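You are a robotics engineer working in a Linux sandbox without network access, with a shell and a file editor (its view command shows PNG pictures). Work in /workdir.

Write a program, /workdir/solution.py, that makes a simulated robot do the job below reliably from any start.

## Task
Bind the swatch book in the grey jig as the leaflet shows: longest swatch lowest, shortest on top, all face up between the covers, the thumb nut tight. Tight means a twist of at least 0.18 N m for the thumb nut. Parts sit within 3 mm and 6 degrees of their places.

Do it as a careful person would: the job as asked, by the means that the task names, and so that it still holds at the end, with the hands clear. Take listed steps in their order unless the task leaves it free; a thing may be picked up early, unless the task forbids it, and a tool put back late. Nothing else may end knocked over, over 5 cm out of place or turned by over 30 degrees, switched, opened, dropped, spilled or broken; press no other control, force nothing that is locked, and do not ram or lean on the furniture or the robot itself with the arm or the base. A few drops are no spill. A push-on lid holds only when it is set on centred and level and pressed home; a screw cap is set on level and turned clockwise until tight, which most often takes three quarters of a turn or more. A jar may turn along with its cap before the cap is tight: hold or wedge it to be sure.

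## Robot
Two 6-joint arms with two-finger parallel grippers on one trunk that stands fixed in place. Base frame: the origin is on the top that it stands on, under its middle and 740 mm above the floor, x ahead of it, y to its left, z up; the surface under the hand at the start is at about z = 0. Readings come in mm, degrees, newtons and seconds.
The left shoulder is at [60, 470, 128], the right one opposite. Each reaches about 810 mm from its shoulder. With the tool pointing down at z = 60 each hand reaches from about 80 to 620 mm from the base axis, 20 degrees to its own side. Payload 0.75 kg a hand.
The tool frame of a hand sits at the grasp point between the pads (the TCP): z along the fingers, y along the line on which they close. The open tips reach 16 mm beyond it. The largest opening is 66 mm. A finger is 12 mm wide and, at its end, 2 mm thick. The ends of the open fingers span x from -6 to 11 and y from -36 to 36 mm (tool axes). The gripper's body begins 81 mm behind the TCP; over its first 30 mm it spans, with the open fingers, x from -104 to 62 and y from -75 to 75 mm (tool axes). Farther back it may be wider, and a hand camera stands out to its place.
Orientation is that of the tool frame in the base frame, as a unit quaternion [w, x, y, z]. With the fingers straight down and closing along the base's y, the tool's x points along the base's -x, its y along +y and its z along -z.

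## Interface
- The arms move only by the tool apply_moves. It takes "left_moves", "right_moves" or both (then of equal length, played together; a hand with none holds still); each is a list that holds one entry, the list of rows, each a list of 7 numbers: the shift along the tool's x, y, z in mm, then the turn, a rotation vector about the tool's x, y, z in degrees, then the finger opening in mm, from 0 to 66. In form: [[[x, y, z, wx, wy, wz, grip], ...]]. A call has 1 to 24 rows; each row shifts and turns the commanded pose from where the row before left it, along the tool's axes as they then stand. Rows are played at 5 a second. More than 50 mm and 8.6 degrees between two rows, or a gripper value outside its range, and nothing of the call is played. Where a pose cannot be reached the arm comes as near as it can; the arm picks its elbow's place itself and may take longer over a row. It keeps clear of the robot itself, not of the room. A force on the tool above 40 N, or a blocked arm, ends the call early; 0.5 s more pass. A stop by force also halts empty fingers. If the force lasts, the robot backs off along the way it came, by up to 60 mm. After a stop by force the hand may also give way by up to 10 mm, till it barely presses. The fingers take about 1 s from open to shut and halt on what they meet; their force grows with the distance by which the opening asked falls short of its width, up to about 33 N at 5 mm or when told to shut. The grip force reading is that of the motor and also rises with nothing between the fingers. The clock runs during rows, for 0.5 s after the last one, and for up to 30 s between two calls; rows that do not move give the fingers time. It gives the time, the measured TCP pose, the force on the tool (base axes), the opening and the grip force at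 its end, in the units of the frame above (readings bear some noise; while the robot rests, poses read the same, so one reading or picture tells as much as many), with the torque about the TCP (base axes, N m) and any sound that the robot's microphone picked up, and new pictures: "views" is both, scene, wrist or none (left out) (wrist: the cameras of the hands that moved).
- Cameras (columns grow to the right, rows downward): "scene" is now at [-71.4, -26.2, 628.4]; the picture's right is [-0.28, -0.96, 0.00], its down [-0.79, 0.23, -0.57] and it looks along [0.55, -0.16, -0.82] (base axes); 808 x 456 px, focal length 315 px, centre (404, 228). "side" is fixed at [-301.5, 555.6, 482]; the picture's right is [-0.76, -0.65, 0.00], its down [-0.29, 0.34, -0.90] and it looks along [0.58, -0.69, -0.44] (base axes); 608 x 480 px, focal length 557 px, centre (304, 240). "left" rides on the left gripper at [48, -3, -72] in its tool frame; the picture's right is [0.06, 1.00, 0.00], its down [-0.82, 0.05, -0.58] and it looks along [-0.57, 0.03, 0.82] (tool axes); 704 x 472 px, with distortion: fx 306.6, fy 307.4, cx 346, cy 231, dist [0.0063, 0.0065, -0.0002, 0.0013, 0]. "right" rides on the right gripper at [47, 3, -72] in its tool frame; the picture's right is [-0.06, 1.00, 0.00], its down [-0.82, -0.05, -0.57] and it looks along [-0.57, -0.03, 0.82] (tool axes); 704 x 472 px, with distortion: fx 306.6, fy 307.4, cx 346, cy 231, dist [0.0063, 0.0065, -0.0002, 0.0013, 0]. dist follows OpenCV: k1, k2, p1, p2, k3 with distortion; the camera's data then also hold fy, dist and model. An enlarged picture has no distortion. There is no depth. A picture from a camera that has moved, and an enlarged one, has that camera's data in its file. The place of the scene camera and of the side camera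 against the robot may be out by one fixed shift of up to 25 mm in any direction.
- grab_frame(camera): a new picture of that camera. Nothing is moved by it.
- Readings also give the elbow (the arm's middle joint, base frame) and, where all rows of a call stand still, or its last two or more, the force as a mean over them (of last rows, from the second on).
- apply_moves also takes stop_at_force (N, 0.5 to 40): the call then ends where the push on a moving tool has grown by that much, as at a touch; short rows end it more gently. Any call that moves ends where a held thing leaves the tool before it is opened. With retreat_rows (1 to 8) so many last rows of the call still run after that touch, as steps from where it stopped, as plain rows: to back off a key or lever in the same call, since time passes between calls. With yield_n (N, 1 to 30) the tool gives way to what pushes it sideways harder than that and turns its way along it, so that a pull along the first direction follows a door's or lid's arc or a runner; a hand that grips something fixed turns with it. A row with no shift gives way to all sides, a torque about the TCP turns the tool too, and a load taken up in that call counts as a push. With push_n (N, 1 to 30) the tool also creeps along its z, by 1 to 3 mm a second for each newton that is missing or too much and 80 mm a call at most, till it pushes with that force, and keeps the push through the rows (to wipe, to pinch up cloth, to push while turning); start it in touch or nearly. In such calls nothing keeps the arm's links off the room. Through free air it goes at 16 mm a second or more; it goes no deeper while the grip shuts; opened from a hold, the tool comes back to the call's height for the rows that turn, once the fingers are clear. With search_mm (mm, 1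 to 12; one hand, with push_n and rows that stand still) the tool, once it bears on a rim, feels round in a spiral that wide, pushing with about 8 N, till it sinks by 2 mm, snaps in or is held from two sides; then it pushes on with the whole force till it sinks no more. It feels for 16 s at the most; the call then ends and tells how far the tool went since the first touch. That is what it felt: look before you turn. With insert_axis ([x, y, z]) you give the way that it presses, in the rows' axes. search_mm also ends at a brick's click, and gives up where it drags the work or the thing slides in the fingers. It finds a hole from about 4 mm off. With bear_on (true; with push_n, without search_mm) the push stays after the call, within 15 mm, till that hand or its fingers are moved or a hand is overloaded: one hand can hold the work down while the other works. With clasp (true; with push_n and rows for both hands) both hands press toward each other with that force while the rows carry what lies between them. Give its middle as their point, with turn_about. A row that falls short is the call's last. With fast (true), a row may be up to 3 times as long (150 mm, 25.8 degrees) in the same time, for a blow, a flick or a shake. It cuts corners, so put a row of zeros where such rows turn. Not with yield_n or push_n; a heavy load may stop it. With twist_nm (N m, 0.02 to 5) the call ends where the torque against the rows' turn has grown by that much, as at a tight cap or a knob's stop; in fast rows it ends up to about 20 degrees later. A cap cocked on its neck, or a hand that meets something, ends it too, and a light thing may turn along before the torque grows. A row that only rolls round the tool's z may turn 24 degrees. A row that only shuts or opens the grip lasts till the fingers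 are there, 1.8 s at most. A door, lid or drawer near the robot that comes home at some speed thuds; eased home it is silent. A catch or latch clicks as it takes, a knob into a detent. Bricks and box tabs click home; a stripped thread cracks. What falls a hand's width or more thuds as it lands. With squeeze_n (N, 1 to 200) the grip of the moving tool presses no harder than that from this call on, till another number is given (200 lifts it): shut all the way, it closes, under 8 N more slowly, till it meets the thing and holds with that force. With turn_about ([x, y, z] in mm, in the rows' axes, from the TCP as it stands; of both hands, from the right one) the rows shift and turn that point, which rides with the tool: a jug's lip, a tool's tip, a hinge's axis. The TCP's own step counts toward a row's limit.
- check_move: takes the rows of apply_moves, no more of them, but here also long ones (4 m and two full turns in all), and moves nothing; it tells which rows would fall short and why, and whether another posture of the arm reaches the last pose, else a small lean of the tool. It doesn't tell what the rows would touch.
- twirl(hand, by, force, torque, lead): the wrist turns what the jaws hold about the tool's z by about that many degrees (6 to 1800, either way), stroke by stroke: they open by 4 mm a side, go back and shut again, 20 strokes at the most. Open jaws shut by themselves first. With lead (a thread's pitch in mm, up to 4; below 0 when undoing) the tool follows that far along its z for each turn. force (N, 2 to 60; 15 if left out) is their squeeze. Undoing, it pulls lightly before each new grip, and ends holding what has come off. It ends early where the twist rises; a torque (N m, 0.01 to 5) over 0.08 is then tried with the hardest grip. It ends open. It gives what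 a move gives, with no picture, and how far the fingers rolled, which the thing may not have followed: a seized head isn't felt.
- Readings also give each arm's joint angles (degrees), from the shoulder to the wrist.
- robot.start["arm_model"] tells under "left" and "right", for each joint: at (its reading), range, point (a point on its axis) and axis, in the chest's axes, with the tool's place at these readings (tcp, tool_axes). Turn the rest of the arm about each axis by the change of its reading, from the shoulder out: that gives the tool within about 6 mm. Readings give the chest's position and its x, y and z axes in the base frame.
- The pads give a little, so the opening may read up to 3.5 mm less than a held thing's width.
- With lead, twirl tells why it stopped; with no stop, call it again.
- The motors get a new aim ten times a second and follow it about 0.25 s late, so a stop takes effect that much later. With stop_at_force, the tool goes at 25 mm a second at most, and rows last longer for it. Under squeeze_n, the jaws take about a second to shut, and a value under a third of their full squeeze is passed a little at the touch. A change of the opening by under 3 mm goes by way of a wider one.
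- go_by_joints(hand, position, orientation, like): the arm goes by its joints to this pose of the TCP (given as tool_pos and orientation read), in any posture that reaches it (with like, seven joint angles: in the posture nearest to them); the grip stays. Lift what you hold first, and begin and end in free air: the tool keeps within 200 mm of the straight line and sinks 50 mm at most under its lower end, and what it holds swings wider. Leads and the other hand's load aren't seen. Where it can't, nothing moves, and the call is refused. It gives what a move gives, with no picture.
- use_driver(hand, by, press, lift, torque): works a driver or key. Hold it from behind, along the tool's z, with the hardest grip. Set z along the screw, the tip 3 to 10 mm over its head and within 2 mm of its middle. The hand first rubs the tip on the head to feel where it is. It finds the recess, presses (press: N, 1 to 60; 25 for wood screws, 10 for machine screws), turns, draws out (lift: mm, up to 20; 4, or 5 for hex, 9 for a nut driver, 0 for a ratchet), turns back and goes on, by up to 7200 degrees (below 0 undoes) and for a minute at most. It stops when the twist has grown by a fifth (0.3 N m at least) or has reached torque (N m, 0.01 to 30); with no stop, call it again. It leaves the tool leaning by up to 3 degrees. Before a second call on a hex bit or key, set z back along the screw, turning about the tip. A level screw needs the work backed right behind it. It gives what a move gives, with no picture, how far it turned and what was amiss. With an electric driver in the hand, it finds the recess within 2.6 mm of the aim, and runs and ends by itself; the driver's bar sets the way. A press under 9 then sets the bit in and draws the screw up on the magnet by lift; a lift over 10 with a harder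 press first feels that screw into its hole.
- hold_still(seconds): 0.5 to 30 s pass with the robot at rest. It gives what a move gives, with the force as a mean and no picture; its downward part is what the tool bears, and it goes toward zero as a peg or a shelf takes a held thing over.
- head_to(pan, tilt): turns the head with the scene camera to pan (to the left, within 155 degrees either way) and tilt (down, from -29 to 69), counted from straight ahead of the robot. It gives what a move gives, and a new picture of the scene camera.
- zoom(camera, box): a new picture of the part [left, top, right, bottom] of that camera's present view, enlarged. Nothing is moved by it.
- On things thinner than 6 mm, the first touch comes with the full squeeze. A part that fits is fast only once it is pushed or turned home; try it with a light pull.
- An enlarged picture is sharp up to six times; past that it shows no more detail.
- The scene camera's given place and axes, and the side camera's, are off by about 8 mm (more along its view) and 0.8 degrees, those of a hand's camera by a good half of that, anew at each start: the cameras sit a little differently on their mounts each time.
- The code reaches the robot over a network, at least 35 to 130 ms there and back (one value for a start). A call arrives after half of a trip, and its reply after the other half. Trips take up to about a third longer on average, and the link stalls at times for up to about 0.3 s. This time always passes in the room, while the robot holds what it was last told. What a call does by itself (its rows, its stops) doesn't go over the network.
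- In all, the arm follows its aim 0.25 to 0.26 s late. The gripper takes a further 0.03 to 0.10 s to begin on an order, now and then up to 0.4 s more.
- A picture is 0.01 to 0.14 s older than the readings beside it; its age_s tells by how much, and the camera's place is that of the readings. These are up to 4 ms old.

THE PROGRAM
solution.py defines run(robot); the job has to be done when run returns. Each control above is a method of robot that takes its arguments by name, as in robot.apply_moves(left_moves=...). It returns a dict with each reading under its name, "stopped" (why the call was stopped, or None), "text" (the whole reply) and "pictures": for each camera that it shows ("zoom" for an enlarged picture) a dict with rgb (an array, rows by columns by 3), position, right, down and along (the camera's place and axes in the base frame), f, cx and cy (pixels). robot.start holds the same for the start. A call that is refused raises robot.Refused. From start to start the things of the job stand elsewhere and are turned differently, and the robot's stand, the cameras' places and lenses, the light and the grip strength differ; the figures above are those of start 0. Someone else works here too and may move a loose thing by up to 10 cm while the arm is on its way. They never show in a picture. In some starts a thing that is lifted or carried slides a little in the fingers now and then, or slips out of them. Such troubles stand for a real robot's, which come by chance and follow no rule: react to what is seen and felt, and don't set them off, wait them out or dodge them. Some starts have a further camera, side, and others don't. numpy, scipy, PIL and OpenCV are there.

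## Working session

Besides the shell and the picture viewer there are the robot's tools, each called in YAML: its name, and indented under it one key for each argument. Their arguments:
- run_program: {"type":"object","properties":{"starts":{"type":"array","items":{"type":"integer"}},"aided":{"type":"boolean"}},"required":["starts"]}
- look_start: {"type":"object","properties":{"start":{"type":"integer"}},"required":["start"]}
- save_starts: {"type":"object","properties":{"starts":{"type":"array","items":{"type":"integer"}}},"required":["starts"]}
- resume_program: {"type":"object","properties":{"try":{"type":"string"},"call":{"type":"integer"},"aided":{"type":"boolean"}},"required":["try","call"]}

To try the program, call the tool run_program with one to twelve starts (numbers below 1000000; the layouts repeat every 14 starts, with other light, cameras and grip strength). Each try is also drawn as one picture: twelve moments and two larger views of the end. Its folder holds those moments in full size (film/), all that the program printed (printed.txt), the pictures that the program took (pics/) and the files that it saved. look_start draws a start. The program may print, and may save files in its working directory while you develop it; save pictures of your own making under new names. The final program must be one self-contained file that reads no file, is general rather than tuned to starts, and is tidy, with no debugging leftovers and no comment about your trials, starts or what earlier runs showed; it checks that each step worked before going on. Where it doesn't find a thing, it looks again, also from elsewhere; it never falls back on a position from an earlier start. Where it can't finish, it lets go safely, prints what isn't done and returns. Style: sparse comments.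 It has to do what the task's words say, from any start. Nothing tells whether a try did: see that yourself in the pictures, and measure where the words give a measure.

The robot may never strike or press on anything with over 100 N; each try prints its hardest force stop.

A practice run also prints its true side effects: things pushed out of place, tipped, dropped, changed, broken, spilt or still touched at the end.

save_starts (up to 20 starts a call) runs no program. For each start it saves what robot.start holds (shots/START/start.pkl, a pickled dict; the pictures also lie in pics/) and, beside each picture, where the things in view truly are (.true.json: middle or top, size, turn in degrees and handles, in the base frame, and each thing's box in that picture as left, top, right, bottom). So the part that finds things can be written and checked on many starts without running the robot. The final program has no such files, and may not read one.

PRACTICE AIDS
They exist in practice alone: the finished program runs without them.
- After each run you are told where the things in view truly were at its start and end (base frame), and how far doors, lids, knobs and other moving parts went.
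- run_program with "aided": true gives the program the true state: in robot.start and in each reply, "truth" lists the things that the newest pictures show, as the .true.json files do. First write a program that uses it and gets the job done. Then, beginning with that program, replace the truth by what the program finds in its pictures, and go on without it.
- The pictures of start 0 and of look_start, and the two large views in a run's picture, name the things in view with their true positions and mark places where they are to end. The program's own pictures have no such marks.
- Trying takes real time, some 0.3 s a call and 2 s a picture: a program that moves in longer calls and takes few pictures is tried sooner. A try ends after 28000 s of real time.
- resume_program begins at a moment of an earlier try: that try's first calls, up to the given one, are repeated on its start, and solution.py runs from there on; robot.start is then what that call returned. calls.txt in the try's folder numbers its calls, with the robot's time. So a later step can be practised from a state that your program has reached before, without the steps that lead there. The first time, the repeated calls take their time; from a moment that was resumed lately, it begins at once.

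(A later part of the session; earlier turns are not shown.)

```bash
cd /workdir; sed -n 520,980p solution.py
```

```text
        return T, np.c_[np.radians(np.cross(axes, T[:3, 3] - np.array(points))), axes].T

    def solve(self, target, q):
        for _ in range(40):
            T, J = self.chain(q)
            error = np.r_[target[:3, 3] - T[:3, 3], untwist(target @ inv(T))[3:]]
            if np.abs(error).max() < 1e-3:
                break
            step = np.linalg.solve(J.T @ J + 1e-3 * np.eye(6), J.T @ error)
            q = q + step * min(1, 15 / np.abs(step).max())
            q[2] = max(q[2], self.limits[2, 0])
        return q

    def joints_for(self, target, q=None, margin=2):
        """Joint angles for a target, or None if it is out of reach."""
        target = frame(self.lean.T @ target[:3, :3], target[:3, 3])
        q = self.solve(target, self.q if q is None else q)
        near = np.abs(untwist(inv(target) @ self.chain(q)[0])).max() < 0.1
        return q if near and np.all(q > self.limits[:, 0] + margin) and np.all(q < self.limits[:, 1] - margin) else None

    def posture(self, target):
        """Joint angles for a target from any side, with the elbow up."""
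        away = target[:2, 3] - self.points[0, :2]
        if norm(away - 200 * target[:2, 2]) > 605:
            return None
        bearing = -self.side * np.degrees(np.arctan2(away[1], away[0]))
        roll = (bearing + self.side * yaw_of(target @ DOWN) + 180) % 360 - 180
        return self.joints_for(target, np.array([bearing, 20, 60, 0, 100, roll]), margin=5)

    def ease(self, *targets):
        """How far the elbow stays bent at the worst of the targets; 0 if one is out of reach."""
        return min(0 if q is None else q[2] for q in map(self.posture, targets))

    def within_reach(self, target):
        """The target, drawn toward the shoulder and turned toward the arm's own way as far as need be."""
        for _ in range(15):
            if self.ease(target) > 20:
                break
            target = shift(*15 * unit(self.points[0, :2] - target[:2, 3])) @ target
            target = target @ shift(yaw=2 * np.sign(yaw_of(target @ DOWN)))
        return target

    def meets_itself(self, target):
        """Whether the robot's own body keeps the hand from a target, or would from one a little nearer."""
        target = shift(*10 * unit(self.points[0, :2] - target[:2, 3])) @ frame(self.lean.T @ target[:3, :3], target[:3, 3])
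        marks = self.chain(self.aim)[0], shift(z=120) @ target, target
        rows = [[*map(float, untwist(inv(a) @ b)), 66] for a, b in zip(marks, marks[1:])]
        return "robot's body" in self.robot.check_move(**{self.name + '_moves': [rows]})['text']

    def play(self, rows, **options):
        for first in range(0, len(rows), 24):
            part = [[float(v) for v in row] for row in rows[first:first + 24]]
            self.take(self.robot.apply_moves(**{self.name + '_moves': [part]}, **options))
            if self.reply['stopped']:
                self.resume()
                return False
        return True

    def resume(self):
        """Takes the aim up again after the robot has set it itself."""
        self.aim, self.sag, self.drag = self.q.copy(), np.zeros(6), np.zeros(6)

    def rows_to(self, aim):
        aim = np.clip(aim, self.limits[:, 0] + 0.5, self.limits[:, 1] - 0.5)
        row = untwist(inv(self.chain(self.aim)[0]) @ self.chain(aim)[0])
        pieces = int(max(norm(row[:3]) / 49, norm(row[3:]) / 8.4)) + 1
        marks = [twist(row * i / pieces) for i in range(pieces + 1)]
        self.aim = aim
        return [[*untwist(inv(a) @ b), self.grip] for a, b in zip(marks, marks[1:])]

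    def friction(self, target):
        """How far each joint trails its aim while it moves; the shoulder's share grows with the reach."""
        reach = norm(target[:2, 3] - self.points[0, :2])
        return np.array([0.24, np.interp(reach, [270, 540], [0.38, 0.78]), 0.38, 0.16, 0.09, 0.18])

    def move(self, *targets, step=35, learn=True):
        """One pass along straight lines through the targets. False if it was stopped."""
        q, here, way = self.q, self.pose, []
        for target in targets:
            delta = untwist(inv(here) @ target)
            count = int(1.5 * max(norm(delta[:3]) / step, norm(delta[3:]) / 7)) + 1 + (norm(delta[:3]) > 4)
            drag = np.zeros(6)
            for share in np.sin(np.linspace(0, np.pi / 2, count + 1)[1:]):
                wanted = self.joints_for(here @ twist(delta * share), q, margin=-1)
                if wanted is None:
                    raise Trouble('the %s hand cannot reach there' % self.name)
                moving = np.abs(wanted - q) > 0.035
                drag = np.where(moving, np.sign(wanted - q) * self.friction(target), drag)
                q = np.where(moving, wanted, q)
                way.append(q + self.sag + drag)
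            here = target
        self.drag = drag
        if not self.play([row for aim in way for row in self.rows_to(aim)] + self.pause()):
            return False
        if self.miss(here) > 20:
            self.sag /= 2
        elif learn:
            self.sag += (0.8 if norm(delta[:3]) > 30 else 0.5) * np.where(drag != 0, q - self.q, 0)
        return True

    def miss(self, target):
        """How far the tool is off a target. Its height counts half, being the hardest to hold."""
        return max(norm((self.pose - target)[:3, 3] * [1, 1, 0.5]), 2 * norm(untwist(inv(target) @ self.pose)[3:]))

    def goto(self, *targets, within=2.5, step=35):
        """Moves through free air and settles on the last target."""
        for _ in range(5):
            if not self.move(*targets, step=step):
                raise Trouble('the %s hand met something: %s' % (self.name, self.reply['stopped']))
            targets = targets[-1:]
            if self.miss(targets[0]) < within:
                break

    def sink(self, target, point=(0, 0, 0), within=0.8, press=10):
        """Comes down on a target in short steps. The heavy joints never turn back, as their friction would throw the
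        hand off; the wrist keeps a point of the tool over its mark. False if something holds the hand up."""
        mark, owed, spare = act(target, point), 0, 3
        for _ in range(25):
            here = act(self.pose, point)
            (*aside, rise), yaw = mark - here, yaw_of(target @ inv(self.pose))
            spare -= rise > -1
            if rise > -1 and (max(norm(aside), 1.5 * abs(yaw)) < within or spare < 0):
                return True
            down = np.clip(-0.5 * rise, np.clip(-rise - 0.5, 0, 3), 9)
            J = self.chain(self.q)[1]
            swing = np.cross(np.radians(J[3:, 3:].T), here - self.read[:3, 3]).T + J[:3, 3:]
            change = np.linalg.solve(J, [0, 0, -down, 0, 0, 0])
            change[3:] += 0.7 * np.linalg.solve(np.vstack([swing[:2], J[5, 3:]]), [*aside, yaw])
            least = np.repeat([0.03 * down + 0.02, 0.03], 3)
            turning = (np.abs(change) > least) & (change * self.drag <= 0)
            lag = self.aim - self.q - self.sag - self.drag
            lag[3:] = np.clip(lag[3:], -0.5, 0.5)
            self.drag = np.where(turning, 0.6 * np.sign(change) * self.friction(target), self.drag)
            if not self.play(self.rows_to(self.q + self.sag + self.drag + lag + change) + self.pause()):
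                return False
            owed = max(owed + down - here[2] + act(self.pose, point)[2], 0)
            if owed > press or self.reply[self.name + '_wrist_force'][2] > 22:
                break
        self.play(self.rows_to(self.q + self.sag + self.drag) + self.pause())
        return False

    def pause(self, rows=1):
        return [[0] * 6 + [self.grip]] * rows

    def roll(self, angle, step=24, **options):
        """Turns the last joint alone, clockwise as seen from above. False if it was stopped."""
        count = int(abs(angle) / step) + 1
        self.aim[5] -= self.side * angle
        return self.play([[0, 0, 0, 0, 0, angle / count, self.grip]] * count, **options)

    def roll_left(self, way):
        """How far the last joint can still turn clockwise (1) or anticlockwise (-1)."""
        return 155 + way * self.side * self.q[5]

    def travel(self, target, within=6):
        """Rises, crosses the table and comes down on the target, rolling the wrist the way it has room for."""
        goal = self.posture(target)
        if goal is None:
            raise Trouble('the %s hand cannot reach there' % self.name)
        height = max(self.read[2, 3], target[2, 3])
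        count = int(np.abs(goal - self.q)[[0, 5]].max() / 60) + 2
        way = []
        for q in np.linspace(self.q, goal, count):
            T = self.chain(q)[0]
            way.append(frame(self.lean @ T[:3, :3], [*T[:2, 3], height]))
        way = [T for T in way if min(norm(untwist(inv(end) @ T)) for end in (self.pose, target)) > 15 and self.ease(T)]
        self.goto(*way, target, within=within)

    def set_grip(self, opening, **options):
        self.grip = opening
        self.play(self.pause(2), **options)


class Plan(Shot):
    """Scene pictures joined into one view straight down, a pixel to the millimetre at the given height."""

    NEAR, FAR, WIDE = 40, 660, 660

    def __init__(self, shots, level=RAIL_TOP):
        self.level, eye = level, shots[0].pose[:3, 3]
        x, y = np.mgrid[self.FAR:self.NEAR:-1, self.WIDE:-self.WIDE:-1]
        ground = np.stack([x, y, np.full(x.shape, level)], -1)
        total, weights = np.zeros(ground.shape), np.full(x.shape + (1,), 1e-6)
        for shot in shots:
            uv = shot.pixels(np.eye(4), ground)
            weight = sample(cv2.distanceTransform(shot.clear, cv2.DIST_L2, 3), uv)[..., None] ** 2
            total, weights = total + weight * sample(shot.rgb, uv), weights + weight
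        super().__init__({'rgb': total / weights, 'position': eye, 'f': eye[2] - level,
                          'right': [0, -1, 0], 'down': [-1, 0, 0], 'along': [0, 0, -1],
                          'cx': self.WIDE - eye[1] + 0.5, 'cy': self.FAR - eye[0] + 0.5})
        self.clear &= weights[..., 0] > 1
        self.table = np.median(self.rgb[self.clear > 0], axis=0)
        self.tint = cv2.GaussianBlur(self.rgb / self.table, (0, 0), 1)
        marks = norm(self.tint - cv2.GaussianBlur(self.tint, (0, 0), 6)) + 0.2 * norm(self.tint - 1) + self.tint.std(2)
        self.bare = np.where(self.clear, 1 - marks ** 4, 0)

    def place(self, uv, z, yaw=0):
        eye = self.pose[:3, 3]
        ray = np.array([self.FAR - uv[1], self.WIDE - uv[0], self.level]) - eye
        return shift(*(eye + ray * (eye[2] - z) / self.f[0]), yaw)

    def peaks(self, response, least, count):
        response = (response * self.clear).astype(np.float32)
        v, u = np.nonzero((response == cv2.dilate(response, np.ones((21, 21)))) & (response > least))
        return [(u[i], v[i]) for i in np.argsort(-response[v, u])[:count]]

    def strips(self, mask, least_width, least_area, most_area, z):
        """The middle of each large patch of a mask, once for each way along it."""
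        disc = cv2.getStructuringElement(cv2.MORPH_ELLIPSE, (least_width, least_width))
        mask = cv2.morphologyEx((mask * self.clear).astype(np.uint8), cv2.MORPH_CLOSE, np.ones((7, 7)))
        mask = cv2.morphologyEx(mask, cv2.MORPH_OPEN, disc)
        for contour in cv2.findContours(mask, cv2.RETR_EXTERNAL, cv2.CHAIN_APPROX_NONE)[0]:
            if least_area < cv2.contourArea(contour) < most_area:
                middle, (a, b), angle = cv2.minAreaRect(contour)
                yield [self.place(middle, z, flip - angle - 90 * (a > b)) for flip in (0, 180)]

    def find_jig(self):
        dark = (self.tint.max(2) < 0.68) & (self.tint.min(2) > 0.65 * self.tint.max(2))
        fits = [locate(self, middle @ shift(70, 0, -10), jig_shape, [12, 8, 12, 0.7, 0.7, 4])
                for ways in self.strips(dark, 61, 16000, 64000, 10) for middle in ways]
        return max((fit for fit in fits if fit.support() > 0.7), key=Fit.support, default=None)

    def find_patches(self, card, mask):
        """Poses that lay a card on the patches of a mask, first those that put its label on something pale."""
        fits = [locate(self, middle @ inv(card.middle), card.shape, [6, 6, 3, 15, 2, 3])
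                for ways in self.strips(mask, 11, 12 * card.length, 90 * card.length, self.level) for middle in ways]
        return sorted((fit.pose for fit in fits if fit.support() > 0.45), key=lambda pose: -card.labelled(self, pose))

    def find_back_cover(self):
        red, green, blue = np.moveaxis(self.tint, 2, 0)
        return self.find_patches(BACK, (red < 0.62 * np.minimum(green, blue)) & (np.abs(green - blue) < 0.25 * green))

    def card_at(self, spot):
        """Reads the outline round an eyelet. Returns its pose, its colour, and how well each card's length fits it."""
        xs, yaws, ends = np.arange(HEAD + 3, -190, -1.5), np.arange(0, 360, 2), np.arange(-21, 22, 7)
        ys = np.r_[np.outer(HALF_WIDTH + np.array([-8, -3.5, 3.5]), [1, -1]).ravel(), ends]
        origin, grid = self.place(spot, self.level), block(xs, ys, [0])
        own = self.colour(origin, np.vstack([circle(10, 0), circle(12, 0)]))
        uv = self.pixels(origin, grid @ turn(np.outer(yaws, [0, 0, -1])))
        apart = norm(sample(self.rgb, uv) - own).reshape(len(yaws), len(xs), len(ys))
        other = apart / (apart + 25)
        sides = other[..., :6] @ [-0.5, -0.5, -0.5, -0.5, 1, 1]
        across = other[..., 6:].mean(2)
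        step = across[:, 4:] - across[:, :-4]
        merit = (np.cumsum(sides[:, 2:-2] - 0.25, axis=1) + 36 * (step - step[:, :1]))[:, 45:]
        pose, lengths = origin @ shift(yaw=yaws[merit.max(1).argmax()]), HEAD - xs[47:-2]
        fits = [merit[:, np.abs(lengths - card.length) < 4.5].max() / card.length ** 0.5 for card in CARDS[1:]]
        return pose, np.log(self.colour(pose, FRONT.face) / self.table + 1e-3), np.array(fits)

    def find_cards(self):
        """What card_at reads at each eyelet, the clearest card first."""
        def around(image, inner, outer):
            radius = np.hypot(*np.mgrid[-13:14, -13:14])
            kernel = ((radius >= inner) & (radius <= outer)).astype(np.float32)
            return cv2.filter2D(image, -1, kernel / kernel.sum())

        rim = around(self.tint, 9, 12)
        unevenness = np.sqrt(np.abs(around(self.tint ** 2, 9, 12) - rim ** 2).sum(2))
        response = norm(around(self.tint, 0, 6.5) - rim) / (unevenness + 0.15)
        found = [self.card_at(spot) for spot in self.peaks(response, 1.5, 30)]
        return sorted((card for card in found if card[2].max() > 2), key=lambda card: -card[2].max())

    def card_colours(self):
        """Tells the cards apart by their lengths while they all lie flat, and returns the colour of each."""
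        found = self.find_cards()
        fits = np.reshape([fits for _, _, fits in found], (-1, len(CARDS) - 1)).T
        cards, chosen = linear_sum_assignment(fits, maximize=True)
        if len(cards) < len(fits) or fits[cards, chosen].min() < 4:
            raise Trouble('not all the cards are to be seen')
        return {card.name: found[index][1] for card, index in zip(CARDS[1:], chosen)}

    def find_card(self, card, colours):
        """Poses for the card of this one's colour. If it leans too far for its eyelet to show, its patch must do."""
        def gap(colour, name):
            return norm((colour - colours[name]) @ [[0.2, 1, 0], [0.2, -1, 1], [0.2, 0, -1]])

        poses = [pose for pose, colour, _ in self.find_cards()
                 if gap(colour, card.name) <= min(0.2, *(gap(colour, name) for name in colours))]
        patches = (gap(np.log(self.tint + 1e-3), card.name) < 0.2) & (self.tint.std(2) > 0.08)
        return poses[:1] or self.find_patches(card, patches)

    def find_nuts(self):
        """Places of round brass things, the likeliest first."""
        brass = np.clip(brassiness(self.tint), 0, 0.75).astype(np.float32)
        radius = np.hypot(*np.mgrid[-26:27, -26:27])
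        core, rim = radius < 12, (radius > 21) & (radius < 26)
        response = cv2.filter2D(brass, -1, core / core.sum() - rim / rim.sum())
        return [self.place(uv, NUT.thickness / 2) @ shift(z=NUT.thickness / 2) for uv in self.peaks(response, 0.35, 3)]

    def bare_spots(self, part):
        """Places on the table with room for a part and the fingers beside it, the barest and most central first."""
        middles, spots = block(range(85, 481, 15), range(-450, 451, 15), [0]), []
        for yaw in [0] if part is NUT else range(-90, 91, 10):
            along, across, _ = act(shift(yaw=-yaw), block(*[range(-120, 121)] * 2, [0])).T.reshape(3, 241, 241)
            area = (np.abs(along) < max(part.length / 2 + 15, 35)) & (np.abs(across) < 45)
            share = cv2.filter2D(self.bare, -1, area / area.sum(), borderType=cv2.BORDER_CONSTANT)
            clutter = np.abs(1 - sample(share, self.pixels(np.eye(4), middles))) ** 0.25
            spots += [(c + np.hypot(x - 250, y) / 8000, x, y, yaw) for c, (x, y, _) in zip(clutter, middles) if c < 0.2]
        return [shift(x, y, part.thickness, yaw) @ inv(part.middle) for _, x, y, yaw in sorted(spots)]

    def way_out(self, card, pose):
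        """How far to push a card along its length to bring most of it onto bare table."""
        return max((80, 120, -120), key=lambda by: (sample(self.bare, self.pixels(pose @ shift(by), card.face)) > 0.999).mean())


def brassiness(tint):
    red, green, blue = np.moveaxis(tint, -1, 0)
    return (np.minimum(red, 1.3 * green) - blue) / (np.maximum(red, green) + 0.05)


class Hand(Arm):
    """An arm with its camera. Places are kept as this hand sees them, since each arm reads a little off."""

    def __init__(self, robot, name):
        super().__init__(robot, name)
        self.lens = Shot(robot.start['pictures'][name])
        self.nominal = self.mount = inv(self.read) @ self.lens.pose
        self.offset = np.eye(4)
        self.jig = self.jig_lean = self.pitch = None
        self.part = self.held = None

    def shot(self, fingers=True, box=None):
        if box is None:
            shot = Shot(self.robot.grab_frame(camera=self.name)['pictures'][self.name])
        else:
            shot = Shot(self.robot.zoom(camera=self.name, box=[int(v) for v in box])['pictures']['zoom'])
        self.read = shot.pose @ inv(self.nominal)
        shot.pose = self.pose @ self.mount
        if fingers:
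            hide_fingers(shot, self.pose, self.width + 1)
        return shot

    def close_up(self, place, reach):
        """An enlarged picture of all that lies within reach of a place."""
        centre = act(inv(self.pose @ self.mount), place)
        half = np.clip(reach * self.lens.f[0] / centre[2], 40, 150) * np.array([1.5, 1])
        middle = np.clip(self.lens.project(centre), half, self.lens.rgb.shape[1::-1] - half)
        return self.shot(box=np.r_[middle - half, middle + half])

    def park(self, forward=0):
        spot = shift(300 + forward, 330 * self.side, 260) @ DOWN
        if norm(spot[:3, 3] - self.read[:3, 3]) > 25:
            self.travel(spot, within=20)

    def rise(self, height):
        if self.read[2, 3] < height - 8:
            self.goto(self.within_reach(shift(z=height - self.read[2, 3]) @ self.pose), within=10)

    def calibrate(self):
        """Finds how the camera really sits from the outline of the fingers."""
        for forward in (0, -70, 50, -35):
            self.park(forward)
            shot = self.shot(fingers=False)
            fit = locate(shot, self.pose, finger_shape(self.width), [6, 4, 6, 0.45, 0.45, 0.45],
                         gaps=(3, 2.5, 2, 1.5, 1, 0.7, 0.5))
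            if min(fit.support(0), fit.support(1)) > 0.8:
                self.mount = inv(fit.pose) @ shot.pose
                return
        raise Trouble('the %s camera does not show its fingers' % self.name)

    def align(self, seen, known):
        """Takes a thing whose turn is known as the measure of the hand's own, and returns its place anew."""
        before = self.pose
        self.lean = square(known[:3, :3] @ seen[:3, :3].T @ self.lean)
        return frame(square(known[:3, :3]), (self.pose @ inv(before) @ seen)[:3, 3])

    def see_jig(self, spread):
        """Measures the jig from where the hand is, and returns the picture."""
        shot = self.shot()
        fit = Fit(shot, self.jig, jig_shape, np.minimum(spread, [1.5, 1.5, 1.5, 0.5, 0.5, 0.5]))
        if max(spread) > 4 or min(fit.support(), fit.support(1)) < 0.9:
            fit = max(fit, locate(shot, self.jig, jig_shape, spread), key=lambda fit: fit.support() + fit.support(1))
        if fit.support() < 0.6:
            raise Trouble('the %s camera does not show the jig' % self.name)
        self.jig, self.jig_lean = self.align(fit.pose, self.jig), self.lean
        shot.pose = self.pose @ self.mount
        return shot

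    def see(self, part, guess, spread, shot=None, wider=None):
        """Measures a part near a guess. If the match is not a clear one, it also searches wider."""
        fits = []
        for reach in [spread, wider] if wider else [spread]:
            shot = self.close_up(guess[:3, 3], 25 + 2 * reach[0]) if part.close_up else shot or self.shot()
            fit = part.find(shot, guess, reach)
            if part.shown_by(fit) and (not fits or part.merit(fit) > part.merit(fits[0]) + 0.1):
                fits.append(fit)
            if fits and part.merit(fits[0]) > 0.85:
                break
        if not fits:
            raise Trouble('the %s is not where it was' % part.name)
        return fits[-1]

    def holds(self, part):
        return any(width - 5 < self.width < width + 3 for width in part.widths) and self.grip < self.width

    def check_hold(self):
        if not self.holds(self.part):
            raise Trouble('the %s has slipped out' % self.part.name)

    def see_held(self, spread):
        """Measures how the held part sits in the fingers, and returns how far it has shifted in them."""
        self.check_hold()
        before, fit = self.held, self.see(self.part, self.pose @ self.held, spread, wider=[8, 2, 7, 3, 8, 2])
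        self.held = inv(self.pose) @ fit.pose
        return norm((self.held - before)[:3, 3])

    def seize(self, part, pose, pitch, slide=0):
        """Comes down on a part by sight and shuts the fingers on it."""
        def corrected(spread, wider=None):
            try:
                return self.see(part, pose, spread, wider=wider).pose
            except Trouble:
                if norm((pose - self.jig)[:2, 3]) > 10:  # between the walls a card's head may lie in deep shadow
                    raise
                return pose

        def come_down(height, slack, **options):
            """Sinks to this height over the grasp, and returns by how much something held the tips up."""
            arrived = self.sink(pose @ shift(z=height) @ grasp, (0, 0, FINGER_TIP), **options)
            short = 0 if arrived else (inv(pose) @ self.pose)[2, 3] - grasp[2, 3] - height
            if short > slack:
                raise Trouble('there is no room for the fingers beside the %s' % part.name)
            return short

        on_pile = over(self.jig, pose) and part is not BACK
        below = -0.5 if on_pile else np.clip(pose[2, 3] - part.thickness - 5, 0, part.bite)
        grasp, width = part.grasp(pitch, slide, below), part.widths[slide == BY_POST]
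        self.travel(shift(z=30) @ pose @ grasp, within=3)
        pose = corrected([4, 4, 4, 1.5, 1.5, 1.5], [8, 8, 10, 4, 4, 3])
        if part is not NUT and tilt_of(pose) < 3:
            pose = self.align(pose, levelled(pose))
        self.grip = min(width + 18, 66)
        self.move(shift(z=7) @ pose @ shift(z=10) @ grasp)
        come_down(10, 3, within=2)
        pose = corrected([1.5, 1.5, 1.5, 0.7, 0.7, 0.7])
        if come_down(0, part.thickness + below + 1.5, press=7) > below + 1:
            self.set_grip(width + 2)  # beside a leaning card, a wide open finger meets the table too soon
            come_down(0, part.thickness + below + 1.5, within=3, press=4)
        self.part, self.held = part, inv(self.pose) @ pose
        self.set_grip(0)
        if not self.holds(part):
            raise Trouble('the fingers missed the %s' % part.name)

    def shove(self, card, pose, pitch, by):
        """Pushes a card along its length with the shut fingertips behind its end."""
        end = levelled(pose @ shift(HEAD + 8 if by < 0 else HEAD - card.length - 18))
        tool = card.grasp(pitch, -card.heel, 1)
        self.set_grip(0)
        self.travel(end @ shift(z=25) @ tool, within=3)
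        down = self.sink(end @ tool, TIPS[0], within=2, press=8)
        for run in np.linspace(0, by + 8 * np.sign(by), 6)[1:] if down else ():
            self.move(end @ shift(run) @ tool, step=8)
        self.rise(60)

    def feel(self):
        """Feels the held part onto what lies under it, then touches down anew to leave the hand without a load."""
        if self.play(self.pause(6), push_n=5, search_mm=4) and self.play([[0, 0, 3, 0, 0, 0, 0]] * 2, stop_at_force=1):
            self.resume()

    def let_go(self):
        if self.grip < 66:
```

```bash
cd /workdir; sed -n 980,1461p solution.py
```

```text
        if self.grip < 66:
            self.set_grip(66)
        self.part = self.held = None


class Binder:
    CRUISE = 105
    AIMS = [(0, 0), (0, 0), (0, 2), (0, -2), (2, 0), (-2, 0)]
    VANTAGES = [(0, 0, 52), (-110, 0, 48), (90, 0, 56)]
    LOOKOUTS = [(0, 0, 0), (15, 0, 25), (-15, 10, -10)]

    def __init__(self, robot):
        self.robot = robot
        self.hands = self.able = [Hand(robot, 'left'), Hand(robot, 'right')]
        self.jig = self.plan = self.colours = self.fitter = None
        self.camera_lift = self.surveys = 0
        self.post = np.zeros(2)
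        self.height = RAIL_TOP

    def survey(self):
        """Maps the table from the head, each time with the head and the arms placed differently."""
        forward, pan, tilt = self.VANTAGES[self.surveys % len(self.VANTAGES)]
        self.surveys += 1
        for hand in self.hands:
            hand.park(forward)
        scene = Shot(self.robot.head_to(pan=pan, tilt=tilt)['pictures']['scene'])
        shots = []
        for xs in ((40, 370), (300, 660)):
            for ys in ((-640, 30), (-30, 640)):
                uv = scene.pixels(np.eye(4), block(xs, ys, [RAIL_TOP]))
                box = np.r_[np.maximum(uv.min(0), 0), np.minimum(uv.max(0), scene.rgb.shape[1::-1])]
                shots.append(Shot(self.robot.zoom(camera='scene', box=[int(v) for v in box])['pictures']['zoom']))
        if self.jig is None:
            fit = Plan(shots).find_jig()
            if fit is None:
                raise Trouble('the jig is not to be seen')
            self.jig, self.camera_lift = shift(*fit.pose[:2, 3], 0, yaw_of(fit.pose)), -fit.pose[2, 3]
        for shot in shots:
            shot.pose[2, 3] += self.camera_lift
        self.plan = Plan(shots)

    def prepare(self):
        for hand in self.hands:
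            hand.calibrate()
        self.jig = None
        self.survey()
        self.colours = self.plan.card_colours()
        for hand in self.hands:
            self.call_on(hand)
            hand.jig = self.jig
            hand.travel(hand.within_reach(self.jig @ shift(-120, 0, 130) @ DOWN))
            hand.see_jig([20, 20, 10, 2.5, 2.5, 3])
            hand.offset = shift(*(hand.jig[:3, 3] - self.jig[:3, 3]))
            hand.pitch = next((pitch for pitch, least in ((0, 42), (10, 42), (20, 28))
                               if self.ease_at_jig(hand, CARDS[1], pitch) > least), None)
        self.able = [hand for hand in self.hands if hand.pitch is not None]
        if self.nearest() not in self.able:
            raise Trouble('the jig is out of reach')

    def call_on(self, hand):
        for other in self.hands:
            if other is not hand:
                other.park()

    def nearest(self):
        return max(self.hands, key=lambda hand: hand.side * self.jig[1, 3])

    def on_jig(self, part, pose):
        """The poses that a part seen over the jig may have: flat on the pile, or with its head propped up."""
        spot, yaw = self.plan.pixels(pose, [0, 0, 0]), yaw_of(pose)
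        flat = self.plan.place(spot, self.height + part.thickness, yaw)
        if part is NUT:
            return [flat, pose]
        pitch = np.degrees(np.arcsin((POST_TOP - self.height) / (part.length - HEAD)))
        propped = self.plan.place(spot, POST_TOP + part.thickness, yaw) @ twist([0, 0, 0, 0, -pitch, 0])
        return sorted([flat, propped], key=lambda pose: norm((pose - self.jig)[:2, 3]))

    def whereabouts(self, part, missed):
        """The likeliest place of a part on the map, leaving places where it was missed for last."""
        if part is BACK:
            places = self.plan.find_back_cover()
        elif part is NUT:
            places = [pose for pose in self.plan.find_nuts() if norm((pose - self.jig)[:2, 3]) < 470]
        else:
            places = self.plan.find_card(part, self.colours)
        if not places:
            raise Trouble('the %s is not to be seen' % part.name)
        if over(self.jig, places[0] @ part.middle):
            places = self.on_jig(part, places[0])
        return min(places, key=lambda pose: sum(norm((pose - miss)[:3, 3]) < 15 for miss in missed))

    def facing(self, hand, part, pose):
        """The nut is round: the hand takes it so that its body points away from the back of the table."""
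        if part is not NUT:
            return pose
        return shift(*pose[:3, 3], hand.side * np.interp(pose[0, 3], [250, 420], [-60, 70]))

    def tool_at(self, hand, part, pose, pitch, slide=0):
        return self.facing(hand, part, hand.offset @ pose) @ part.grasp(pitch, slide)

    def ease_at(self, hand, tool):
        return hand.ease(tool, shift(z=80) @ tool)

    def ease_at_jig(self, hand, part, pitch):
        return hand.ease(*(hand.jig @ shift(z=z) @ part.grasp(pitch) for z in (RAIL_TOP, POST_TOP + 25)))

    def way_for(self, part, pose, failed):
        """The hand to take a part with, its pitch and its slide, and whether it can fit the part held that way."""
        ways, off_jig = [], not over(self.jig, pose @ part.middle)
        for way in product(self.hands, (0, 10, 20, 30, -15), part.slides):
            hand, pitch, slide = way
            tool = self.tool_at(hand, part, pose, pitch, slide)
            ease = self.ease_at(hand, tool)
            direct = hand in self.able and 0 <= pitch <= 20 and not slide and ease > 24 and off_jig
            onward = self.ease_at_jig(hand, part, pitch) if direct else 0
            direct, ease = onward > 24, min(ease, onward) if onward > 24 else ease
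            merit = 100 * direct + min(ease, 42) + 0.05 * ease - 0.5 * abs(pitch) - 0.15 * abs(slide)
            if ease:
                merit -= sum(40 * (way == other) + 130 * np.exp(-((slide - other[2]) / 40) ** 2) for other in failed)
                ways.append((merit - 300 * fouls(hand.offset @ self.jig, tool), way, direct, tool))
        for _, way, direct, tool in sorted(ways, key=lambda way: -way[0]):
            self.call_on(way[0])
            if not way[0].meets_itself(tool):
                return way, direct
        raise Trouble('the %s is out of reach' % part.name)

    def look_for(self, hand, part, place, looks):
        """The part's pose as the hand's camera shows it, from another side on each new look."""
        guess = self.facing(hand, part, hand.offset @ place)
        hand.travel(hand.within_reach(levelled(guess) @ shift(*self.LOOKOUTS[looks % len(self.LOOKOUTS)]) @ part.lookout))
        fit = hand.see(part, guess, [18, 18, 5 if part is NUT else 10, 2.5, 2.5, 4], wider=[22, 22, 18, 10, 8, 6])
        if part is NUT:
            return fit.pose
        if not part.is_whole_in(fit):
            raise Trouble('this is not the %s' % part.name)
        return hand.align(fit.pose, levelled(fit.pose)) if tilt_of(fit.pose) < 4 else fit.pose

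    def set_aside(self, hand):
        """Lays the held part on the bare table, where a hand that reaches the jig can take it. Returns that place."""
        part = hand.part
        takers = [arm for arm in self.able if self.ease_at_jig(arm, part, arm.pitch) > 24]
        with suppress(Trouble):
            hand.see_held([2, 2, 2, 2, 3, 1.5])
        hand.check_hold()
        for spot, taker in product(self.plan.bare_spots(part), takers):
            tool = self.facing(hand, part, hand.offset @ spot) @ inv(hand.held)
            visits = (taker, self.tool_at(taker, part, spot, taker.pitch)), (hand, tool)
            if (all(self.ease_at(arm, pose) > 35 for arm, pose in visits)
                    and not any(arm.meets_itself(shift(-10) @ pose) for arm, pose in visits)):
                break
        else:
            raise Trouble('there is no room to lay the %s down' % part.name)
        hand.travel(shift(z=70) @ tool)
        hand.goto(shift(z=20) @ tool, within=4)
        hand.sink(shift(z=0 if part is NUT else 1.5) @ tool, within=3, press=7)
        hand.let_go()
        hand.rise(self.CRUISE)
        return spot

    def carrying(self, hand, x, y, bottom):
        """The tool's pose that holds the part level with its underside at this height."""
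        return hand.jig @ shift(x, y, bottom + hand.part.thickness) @ inv(hand.held)

    def carried(self, hand):
        """Where the middle of the underside of the held part's hole is, in the jig's frame."""
        return act(inv(hand.jig) @ hand.pose @ hand.held, [0, 0, -hand.part.thickness])

    def threaded(self, hand):
        *aside, bottom = self.carried(hand)
        if hand.part is NUT:
            return norm(aside - self.post) < 3.5 and bottom < POST_TOP - 3
        return norm(aside - self.post) < 7 and bottom < (WALL_TOP - 3 if hand.part is BACK else POST_TOP - 2.5)

    def bring_down(self, hand, place, bottom, **options):
        hole = act(hand.held, [0, 0, -hand.part.thickness])
        return hand.sink(self.carrying(hand, *place, bottom), hole, **options)

    def nudge(self, hand, forward):
        hand.move(shift(*forward * hand.jig[:3, 0]) @ hand.pose, step=8, learn=False)

    def see_post(self, hand, shot):
        fit = locate(shot.vivid(), hand.jig @ shift(*self.post / 2, POST_TOP), tip_shape, [2.5, 2, 0, 0, 0, 0],
                     gaps=(1.5, 1, 0.7, 0.5), count=400)
        x, y = (inv(hand.jig) @ fit.pose)[:2, 3]
        if fit.support() > 0.7 and fit.outline.seen.mean() > 0.45 and -4.5 < x < 3.5 and abs(y) < 3:
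            self.post = np.array([x, y])

    def sight(self, hand, part, pitch, back=0):
        """Measures the jig and the post with the empty hand in the very pose in which it will hold the part over them:
        the part hides both, and the arm's errors repeat. Returns the picture."""
        perch = shift(-back, 0, POST_TOP + 10 + part.thickness) @ part.grasp(pitch)
        hand.lean = hand.jig_lean
        hand.rise(self.CRUISE - 10)
        for _ in range(3):
            hand.travel(hand.jig @ perch, within=3)
            shot = hand.see_jig([6, 6, 6, 1.5, 1.5, 1.5])
            if hand.miss(hand.jig @ perch) < 6:
                break
        self.see_post(hand, shot)
        return shot

    def hover(self, hand, place):
        """Measures the part in the fingers and holds it level, just over its place."""
        hand.lean = hand.jig_lean
        for _ in range(3):
            hand.travel(self.carrying(hand, *place, POST_TOP + 18), within=4)
            self.fitter = hand
            hand.see_held([3, 1, 2, 2, 3, 1])
            if hand.miss(self.carrying(hand, *place, POST_TOP + 18)) < 5:
                break
        self.bring_down(hand, place, POST_TOP + 4, within=0.6)

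    def put_in(self, hand):
        """Brings the held part down over the post's tip, or the back cover between the walls."""
        part = hand.part
        for aim in self.AIMS:
            place = np.add((-2.5, 0) if part is BACK else self.post, aim)
            self.hover(hand, place)
            for bottom in {BACK: [WALL_TOP - 9], NUT: [POST_TOP - 7]}.get(part, [POST_TOP - 3, POST_TOP - 8]):
                self.bring_down(hand, place, bottom, within=3, press=5 if part is NUT else 8)
                if hand.see_held([1, 0.5, 2.5, 1, 4, 1]) > 2:  # a card that meets the tip swivels in the fingers
                    break
            if part is NUT and not self.threaded(hand):
                hand.feel()
                hand.see_held([1, 0.5, 2.5, 1, 4, 1])
            if self.threaded(hand):
                return
            hand.goto(shift(z=12) @ hand.pose, within=6)
        if hand is not self.nearest():
            self.able = [self.nearest()]
        raise Trouble('the %s does not go in' % part.name)

    def lower(self, hand):
        """Takes the held card down between the walls until the fingertips almost touch the pile, and lets go."""
        card = hand.part
        for back in (1.5, 3) if card is BACK else (0.3, 1.5, -0.3, 2.5):
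            overhang = -act(inv(hand.held), TIPS)[:, 2].min() - card.thickness
            floor = self.height + (2 if card is BACK else np.clip(overhang + 1, 1.5, 3 if card is FRONT else 5))
            self.bring_down(hand, [-back, 0], floor, within=1.5, press=7)
            with suppress(Trouble):  # the card's head may lie in deep shadow
                hand.see_held([1, 0.5, 2.5, 1, 4, 1])
            if self.carried(hand)[2] < min(floor + 3, WALL_TOP - 0.5):
                break
            hand.move(self.carrying(hand, -back, 0, self.carried(hand)[2] + 4), step=8, learn=False)
        if card is BACK:  # its tail only drops behind the rail's end stop once its head is at the wall
            self.nudge(hand, 4 - self.carried(hand)[0])
        hand.let_go()

    def inspect(self, hand, card):
        """The card's pose in the jig, or None if it is not there."""
        for back in (80, 0) if card is BACK else (0, 45):
            with suppress(Trouble):
                shot = self.sight(hand, card, hand.pitch, back)
                fit = hand.see(card, hand.jig @ shift(z=self.height + card.thickness), [1.5, 1.5, 3, 1, 2, 1.5], shot,
                               wider=[7, 7, 18, 5, 9, 12])
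                pose = inv(hand.jig) @ fit.pose
                return pose if pose[2, 3] - card.thickness > self.height - 2.3 else None
        return None

    def settle(self, hand, card):
        """Lowers the card onto the pile and takes it again until it lies flat and square. False if it is not there."""
        for tries in range(4):
            if hand.part:
                self.lower(hand)
            pose = self.inspect(hand, card)
            if pose is None:
                return False
            gap, aside = pose[2, 3] - card.thickness - self.height, act(pose, [-60, 0, 0])[1]
            rides = card is BACK and untwist(pose)[4] > 0.3 + 0.3 * tries
            if max(norm(pose[:2, 3]), abs(aside)) < 2.4 + 0.4 * tries and gap < 2 and tilt_of(pose) < 2 and not rides:
                self.height += card.thickness + 0.17
                return True
            hand.seize(card, hand.jig @ pose, hand.pitch)
            if self.threaded(hand):
                hand.move(self.carrying(hand, -0.3, 0, min(self.carried(hand)[2] + 10, POST_TOP - 8)), step=8)
            else:
                hand.rise(self.CRUISE + 10)
                self.put_in(hand)
        raise Trouble('the %s does not lie square' % card.name)

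    def see_book(self, hand):
        """The pose of each card of the pile in the jig's frame."""
        def match(back):
            cover = FRONT.find(shot, hand.jig @ shift(-back, 0, TOPS[-1]), [2, 1.5, 1.5, 0.5, 1, 25])
            post = hand.jig @ shift(*(inv(hand.jig) @ cover.pose)[:2, 3])
            fits = [locate(shot, post, stair_shape(layer), [2 * (layer == 0), 0.2, 0.3, 0, 0, 3],
                           gaps=(2, 1.4, 1, 0.7), count=200) for layer in range(len(CARDS) - 1)]
            merit = min(cover.support(SIDES, TAIL_END) + 0.1, np.mean([fit.support() for fit in fits]))
            return merit - 0.004 * back, [inv(hand.jig) @ fit.pose for fit in (*fits, cover)]

        hand.lean = hand.jig_lean
        hand.rise(self.CRUISE)
        hand.travel(hand.within_reach(hand.jig @ shift(-135, 0, 125) @ DOWN))
        shot = hand.see_jig([4, 4, 4, 1, 1, 1])
        shot.hide(hand.jig @ shift(z=TOPS[-1] + NUT.thickness), NUT.solid)
        merit, poses = max(map(match, (0, 10)), key=lambda found: found[0])
        if merit < 0.7:
            raise Trouble('the book does not show in the jig')
        return poses

    def pinch(self, hand, poses, layer):
        """Squeezes a card of the pile in line with its neighbours, and pushes them home along the jig's middle."""
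        x, z = max(HEAD + 10 - CARDS[layer:layer + 3][-1].length, -100), max(TOPS[layer] - 6, RAIL_TOP + 2)
        grasp = shift(x, 0, z) @ twist([0, 0, 0, 0, -hand.pitch, 0]) @ DOWN @ shift(*-TIPS.mean(0))
        yaws = [yaw_of(pose) for card, pose in zip(CARDS[layer:], poses[layer:]) if HEAD - card.length < x + 6]
        pile = shift(*poses[layer][:2, 3], 0, (min(yaws) + max(yaws)) / 2)
        hand.goto(hand.jig @ pile @ shift(z=TOPS[-1] + 12 - z) @ grasp, within=3)
        with suppress(Trouble):
            hand.see_jig([4, 4, 4, 0.4, 0.4, 0.4])
        if hand.sink(hand.jig @ pile @ grasp, TIPS.mean(0), within=1.5, press=7):
            hand.set_grip(0)
            hand.move(hand.jig @ shift(4.5) @ grasp, step=8, learn=False)
            along, _, height = act(inv(hand.jig) @ hand.pose, TIPS.mean(0))
            hand.sink(hand.jig @ shift(along - x, 0, height - z) @ grasp, TIPS.mean(0), within=0.7)
            hand.let_go()
        hand.rise(self.CRUISE)

    def square_up(self):
        """Lines the cards up with the jig, from the lowest up. Returns whether any was turned against the others."""
        hand, turned = self.nearest(), False
        self.call_on(hand)
        for squeezes in range(8):
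            poses = self.see_book(hand)
            offs = [max(abs((pose @ card.middle)[1, 3]), 0.4 * abs(yaw_of(pose))) for card, pose in zip(CARDS, poses)]
            offs[0] = max(offs[0], 0.7 - poses[0][0, 3])
            askew = np.flatnonzero(np.array(offs) > 1.2 + 0.15 * squeezes)
            if not len(askew):
                return turned
            self.pinch(hand, poses, askew[0])
            turned |= askew[0] > 0
        raise Trouble('the book does not lie square in the jig')

    def take_hold(self, hand, nut, firm):
        """Lets the nut go, turns the hand back and grips anew, deeper if firm. Returns the nut's pose."""
        hand.part = None
        hand.set_grip(46)
        grasp, pads = shift(*nut[:3, 3], yaw_of(hand.pose @ DOWN)) @ NUT.grasp(below=1.5 * firm), (0, 0, 10)
        if hand.pose[2, 3] < grasp[2, 3] - 3:
            hand.goto(shift(z=8) @ grasp)
        hand.roll(100 * firm - hand.roll_left(-1))
        nut = hand.see(NUT, shift(*nut[:3, 3], yaw_of(hand.pose @ DOWN)), [2, 2, 3], wider=[6, 6, 6]).pose
        grasp = nut @ NUT.grasp(below=3 * firm)
        for _ in range(3):
            if hand.miss(grasp) > 3.5 + firm or hand.pose[2, 3] < grasp[2, 3] - 2:
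                hand.goto(shift(z=8) @ grasp)
            hand.sink(grasp, pads, within=1.2)
            if norm((act(hand.pose, pads) - act(grasp, pads))[:2]) < 1.6 and hand.pose[2, 3] > grasp[2, 3] - 2:
                break
        hand.set_grip(0)
        if not hand.holds(NUT):
            raise Trouble('the fingers missed the thumb nut')
        return nut

    def screw(self, hand):
        """Runs the nut down stroke by stroke and tightens it till the twist has twice stopped the hand.
        False if the nut is not on the post."""
        def resists(angle, step, twist_nm):
            return not hand.roll(angle, step, twist_nm=twist_nm) and 'torque' in hand.reply['stopped']

        if hand.part:
            nut = hand.pose @ hand.held
            resists(min(hand.roll_left(1), 90), 14, 0.1)
        else:
            nut = hand.jig @ shift(*self.post, self.height + 3 + NUT.thickness)
            hand.travel(nut @ shift(z=30) @ NUT.grasp())
            try:
                nut = hand.see(NUT, nut, [5, 5, 5]).pose
            except Trouble:
                return False
        levels, seats, stops, home = [0.28, 0.28, 0.26, 0.24, 0.22, 0.21], 0, 0, None
        for _ in range(20):
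            nut = self.take_hold(hand, nut, seats > 0)
            along, _, top = (inv(hand.jig) @ nut)[:3, 3]
            home = along if home is None else home
            if along < home - 2.5:  # the strokes have walked the book out of the jig
                self.nudge(hand, home - along)
                nut = shift(*(home - along) * hand.jig[:3, 0]) @ nut
            if seats < (1 if top - NUT.thickness < self.height + 3 else 3):
                seats = seats + 1 if resists(hand.roll_left(1), 14, 0.1) else 0
                continue
            stops += resists(60, 3, levels.pop(0))
            if stops == 2 or not levels:
                break
        hand.let_go()
        hand.rise(self.CRUISE + 15)
        if not stops:
            raise Trouble('the thumb nut does not get tight')
        return True

    def recover(self):
        """Frees the hands after a mishap. Returns the place where a held part was laid down, if any."""
        place = None
        for hand in self.hands:
            with suppress(Trouble):
                if hand.part and hand.holds(hand.part) and not self.threaded(hand):
                    hand.rise(self.CRUISE)
                    place, self.fitter = self.set_aside(hand), None
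            hand.let_go()
            with suppress(Trouble):
                hand.rise(self.CRUISE)
        return place

    def fetch(self, part, place, missed, failed):
        """Brings a part into the jig. If it has to be laid down on the way, returns that place."""
        missed.append(place)
        if norm((place - self.jig)[:2, 3]) < 12 and tilt_of(place) < 1:  # it has dropped into place
            self.fitter = self.nearest()
            return None
        failed_here = [way for where, way in failed if norm((where - place)[:2, 3]) < 30]
        (hand, pitch, slide), direct = self.way_for(part, place, failed_here)
        if direct:
            self.sight(hand, part, pitch)
        pose = self.look_for(hand, part, place, len(missed) - 1)
        missed.pop()
        if len(failed_here) > 1 and part in CARDS[1:] and not over(self.jig, place):
            failed.clear()
            hand.shove(part, pose, pitch, self.plan.way_out(part, place))
            raise Trouble('the %s was wedged' % part.name)
        failed.append((place, (hand, pitch, slide)))
        hand.seize(part, pose, pitch, slide)
        failed.pop()
        hand.rise(self.CRUISE)
        return self.put_in(hand) if direct else self.set_aside(hand)

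    def add(self, part):
        """Finds a part and fits it, starting afresh after whatever goes wrong."""
        self.fitter, place, missed, failed = None, None, [], []
        for tries in range(14):
            try:
                if self.fitter is None:
                    if place is None and tries:
                        self.survey()
                    place = self.fetch(part, self.whereabouts(part, missed) if place is None else place, missed, failed)
                    if place is not None:
                        continue
                if self.screw(self.fitter) if part is NUT else self.settle(self.fitter, part):
                    return
                self.fitter = None
                raise Trouble('the %s is not in the jig' % part.name)
            except Trouble as trouble:
                print('Trying again:', trouble)
                place = self.recover()
        raise Trouble('the %s could not be fitted' % part.name)

    def finish(self):
        """Tightening twists the book; turning single cards back can in turn ease the nut."""
        if self.square_up():
            if not self.screw(self.nearest()):
                raise Trouble('the thumb nut does not show on the book')
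            self.square_up()

    def persist(self, step):
        for left in (2, 1, 0):
            try:
                return step()
            except Trouble as trouble:
                if not left:
                    raise
                print('Trying again:', trouble)
                self.recover()


def run(robot):
    binder = Binder(robot)
    undone = CARDS + [NUT]
    try:
        binder.persist(binder.prepare)
        while undone:
            if undone[0] is NUT:
                binder.persist(binder.square_up)
            binder.add(undone[0])
            undone.pop(0)
        binder.persist(binder.finish)
        print('The swatch book is bound.')
    except (Trouble, robot.Refused) as trouble:
        print('Not done: %s. Still to be fitted: %s.' % (trouble, ', '.join(part.name for part in undone) or 'nothing'))
    try:
        binder.recover()
        for hand in binder.hands:
            hand.park()
    except (Trouble, robot.Refused) as trouble:
        print('Could not withdraw:', trouble)
```

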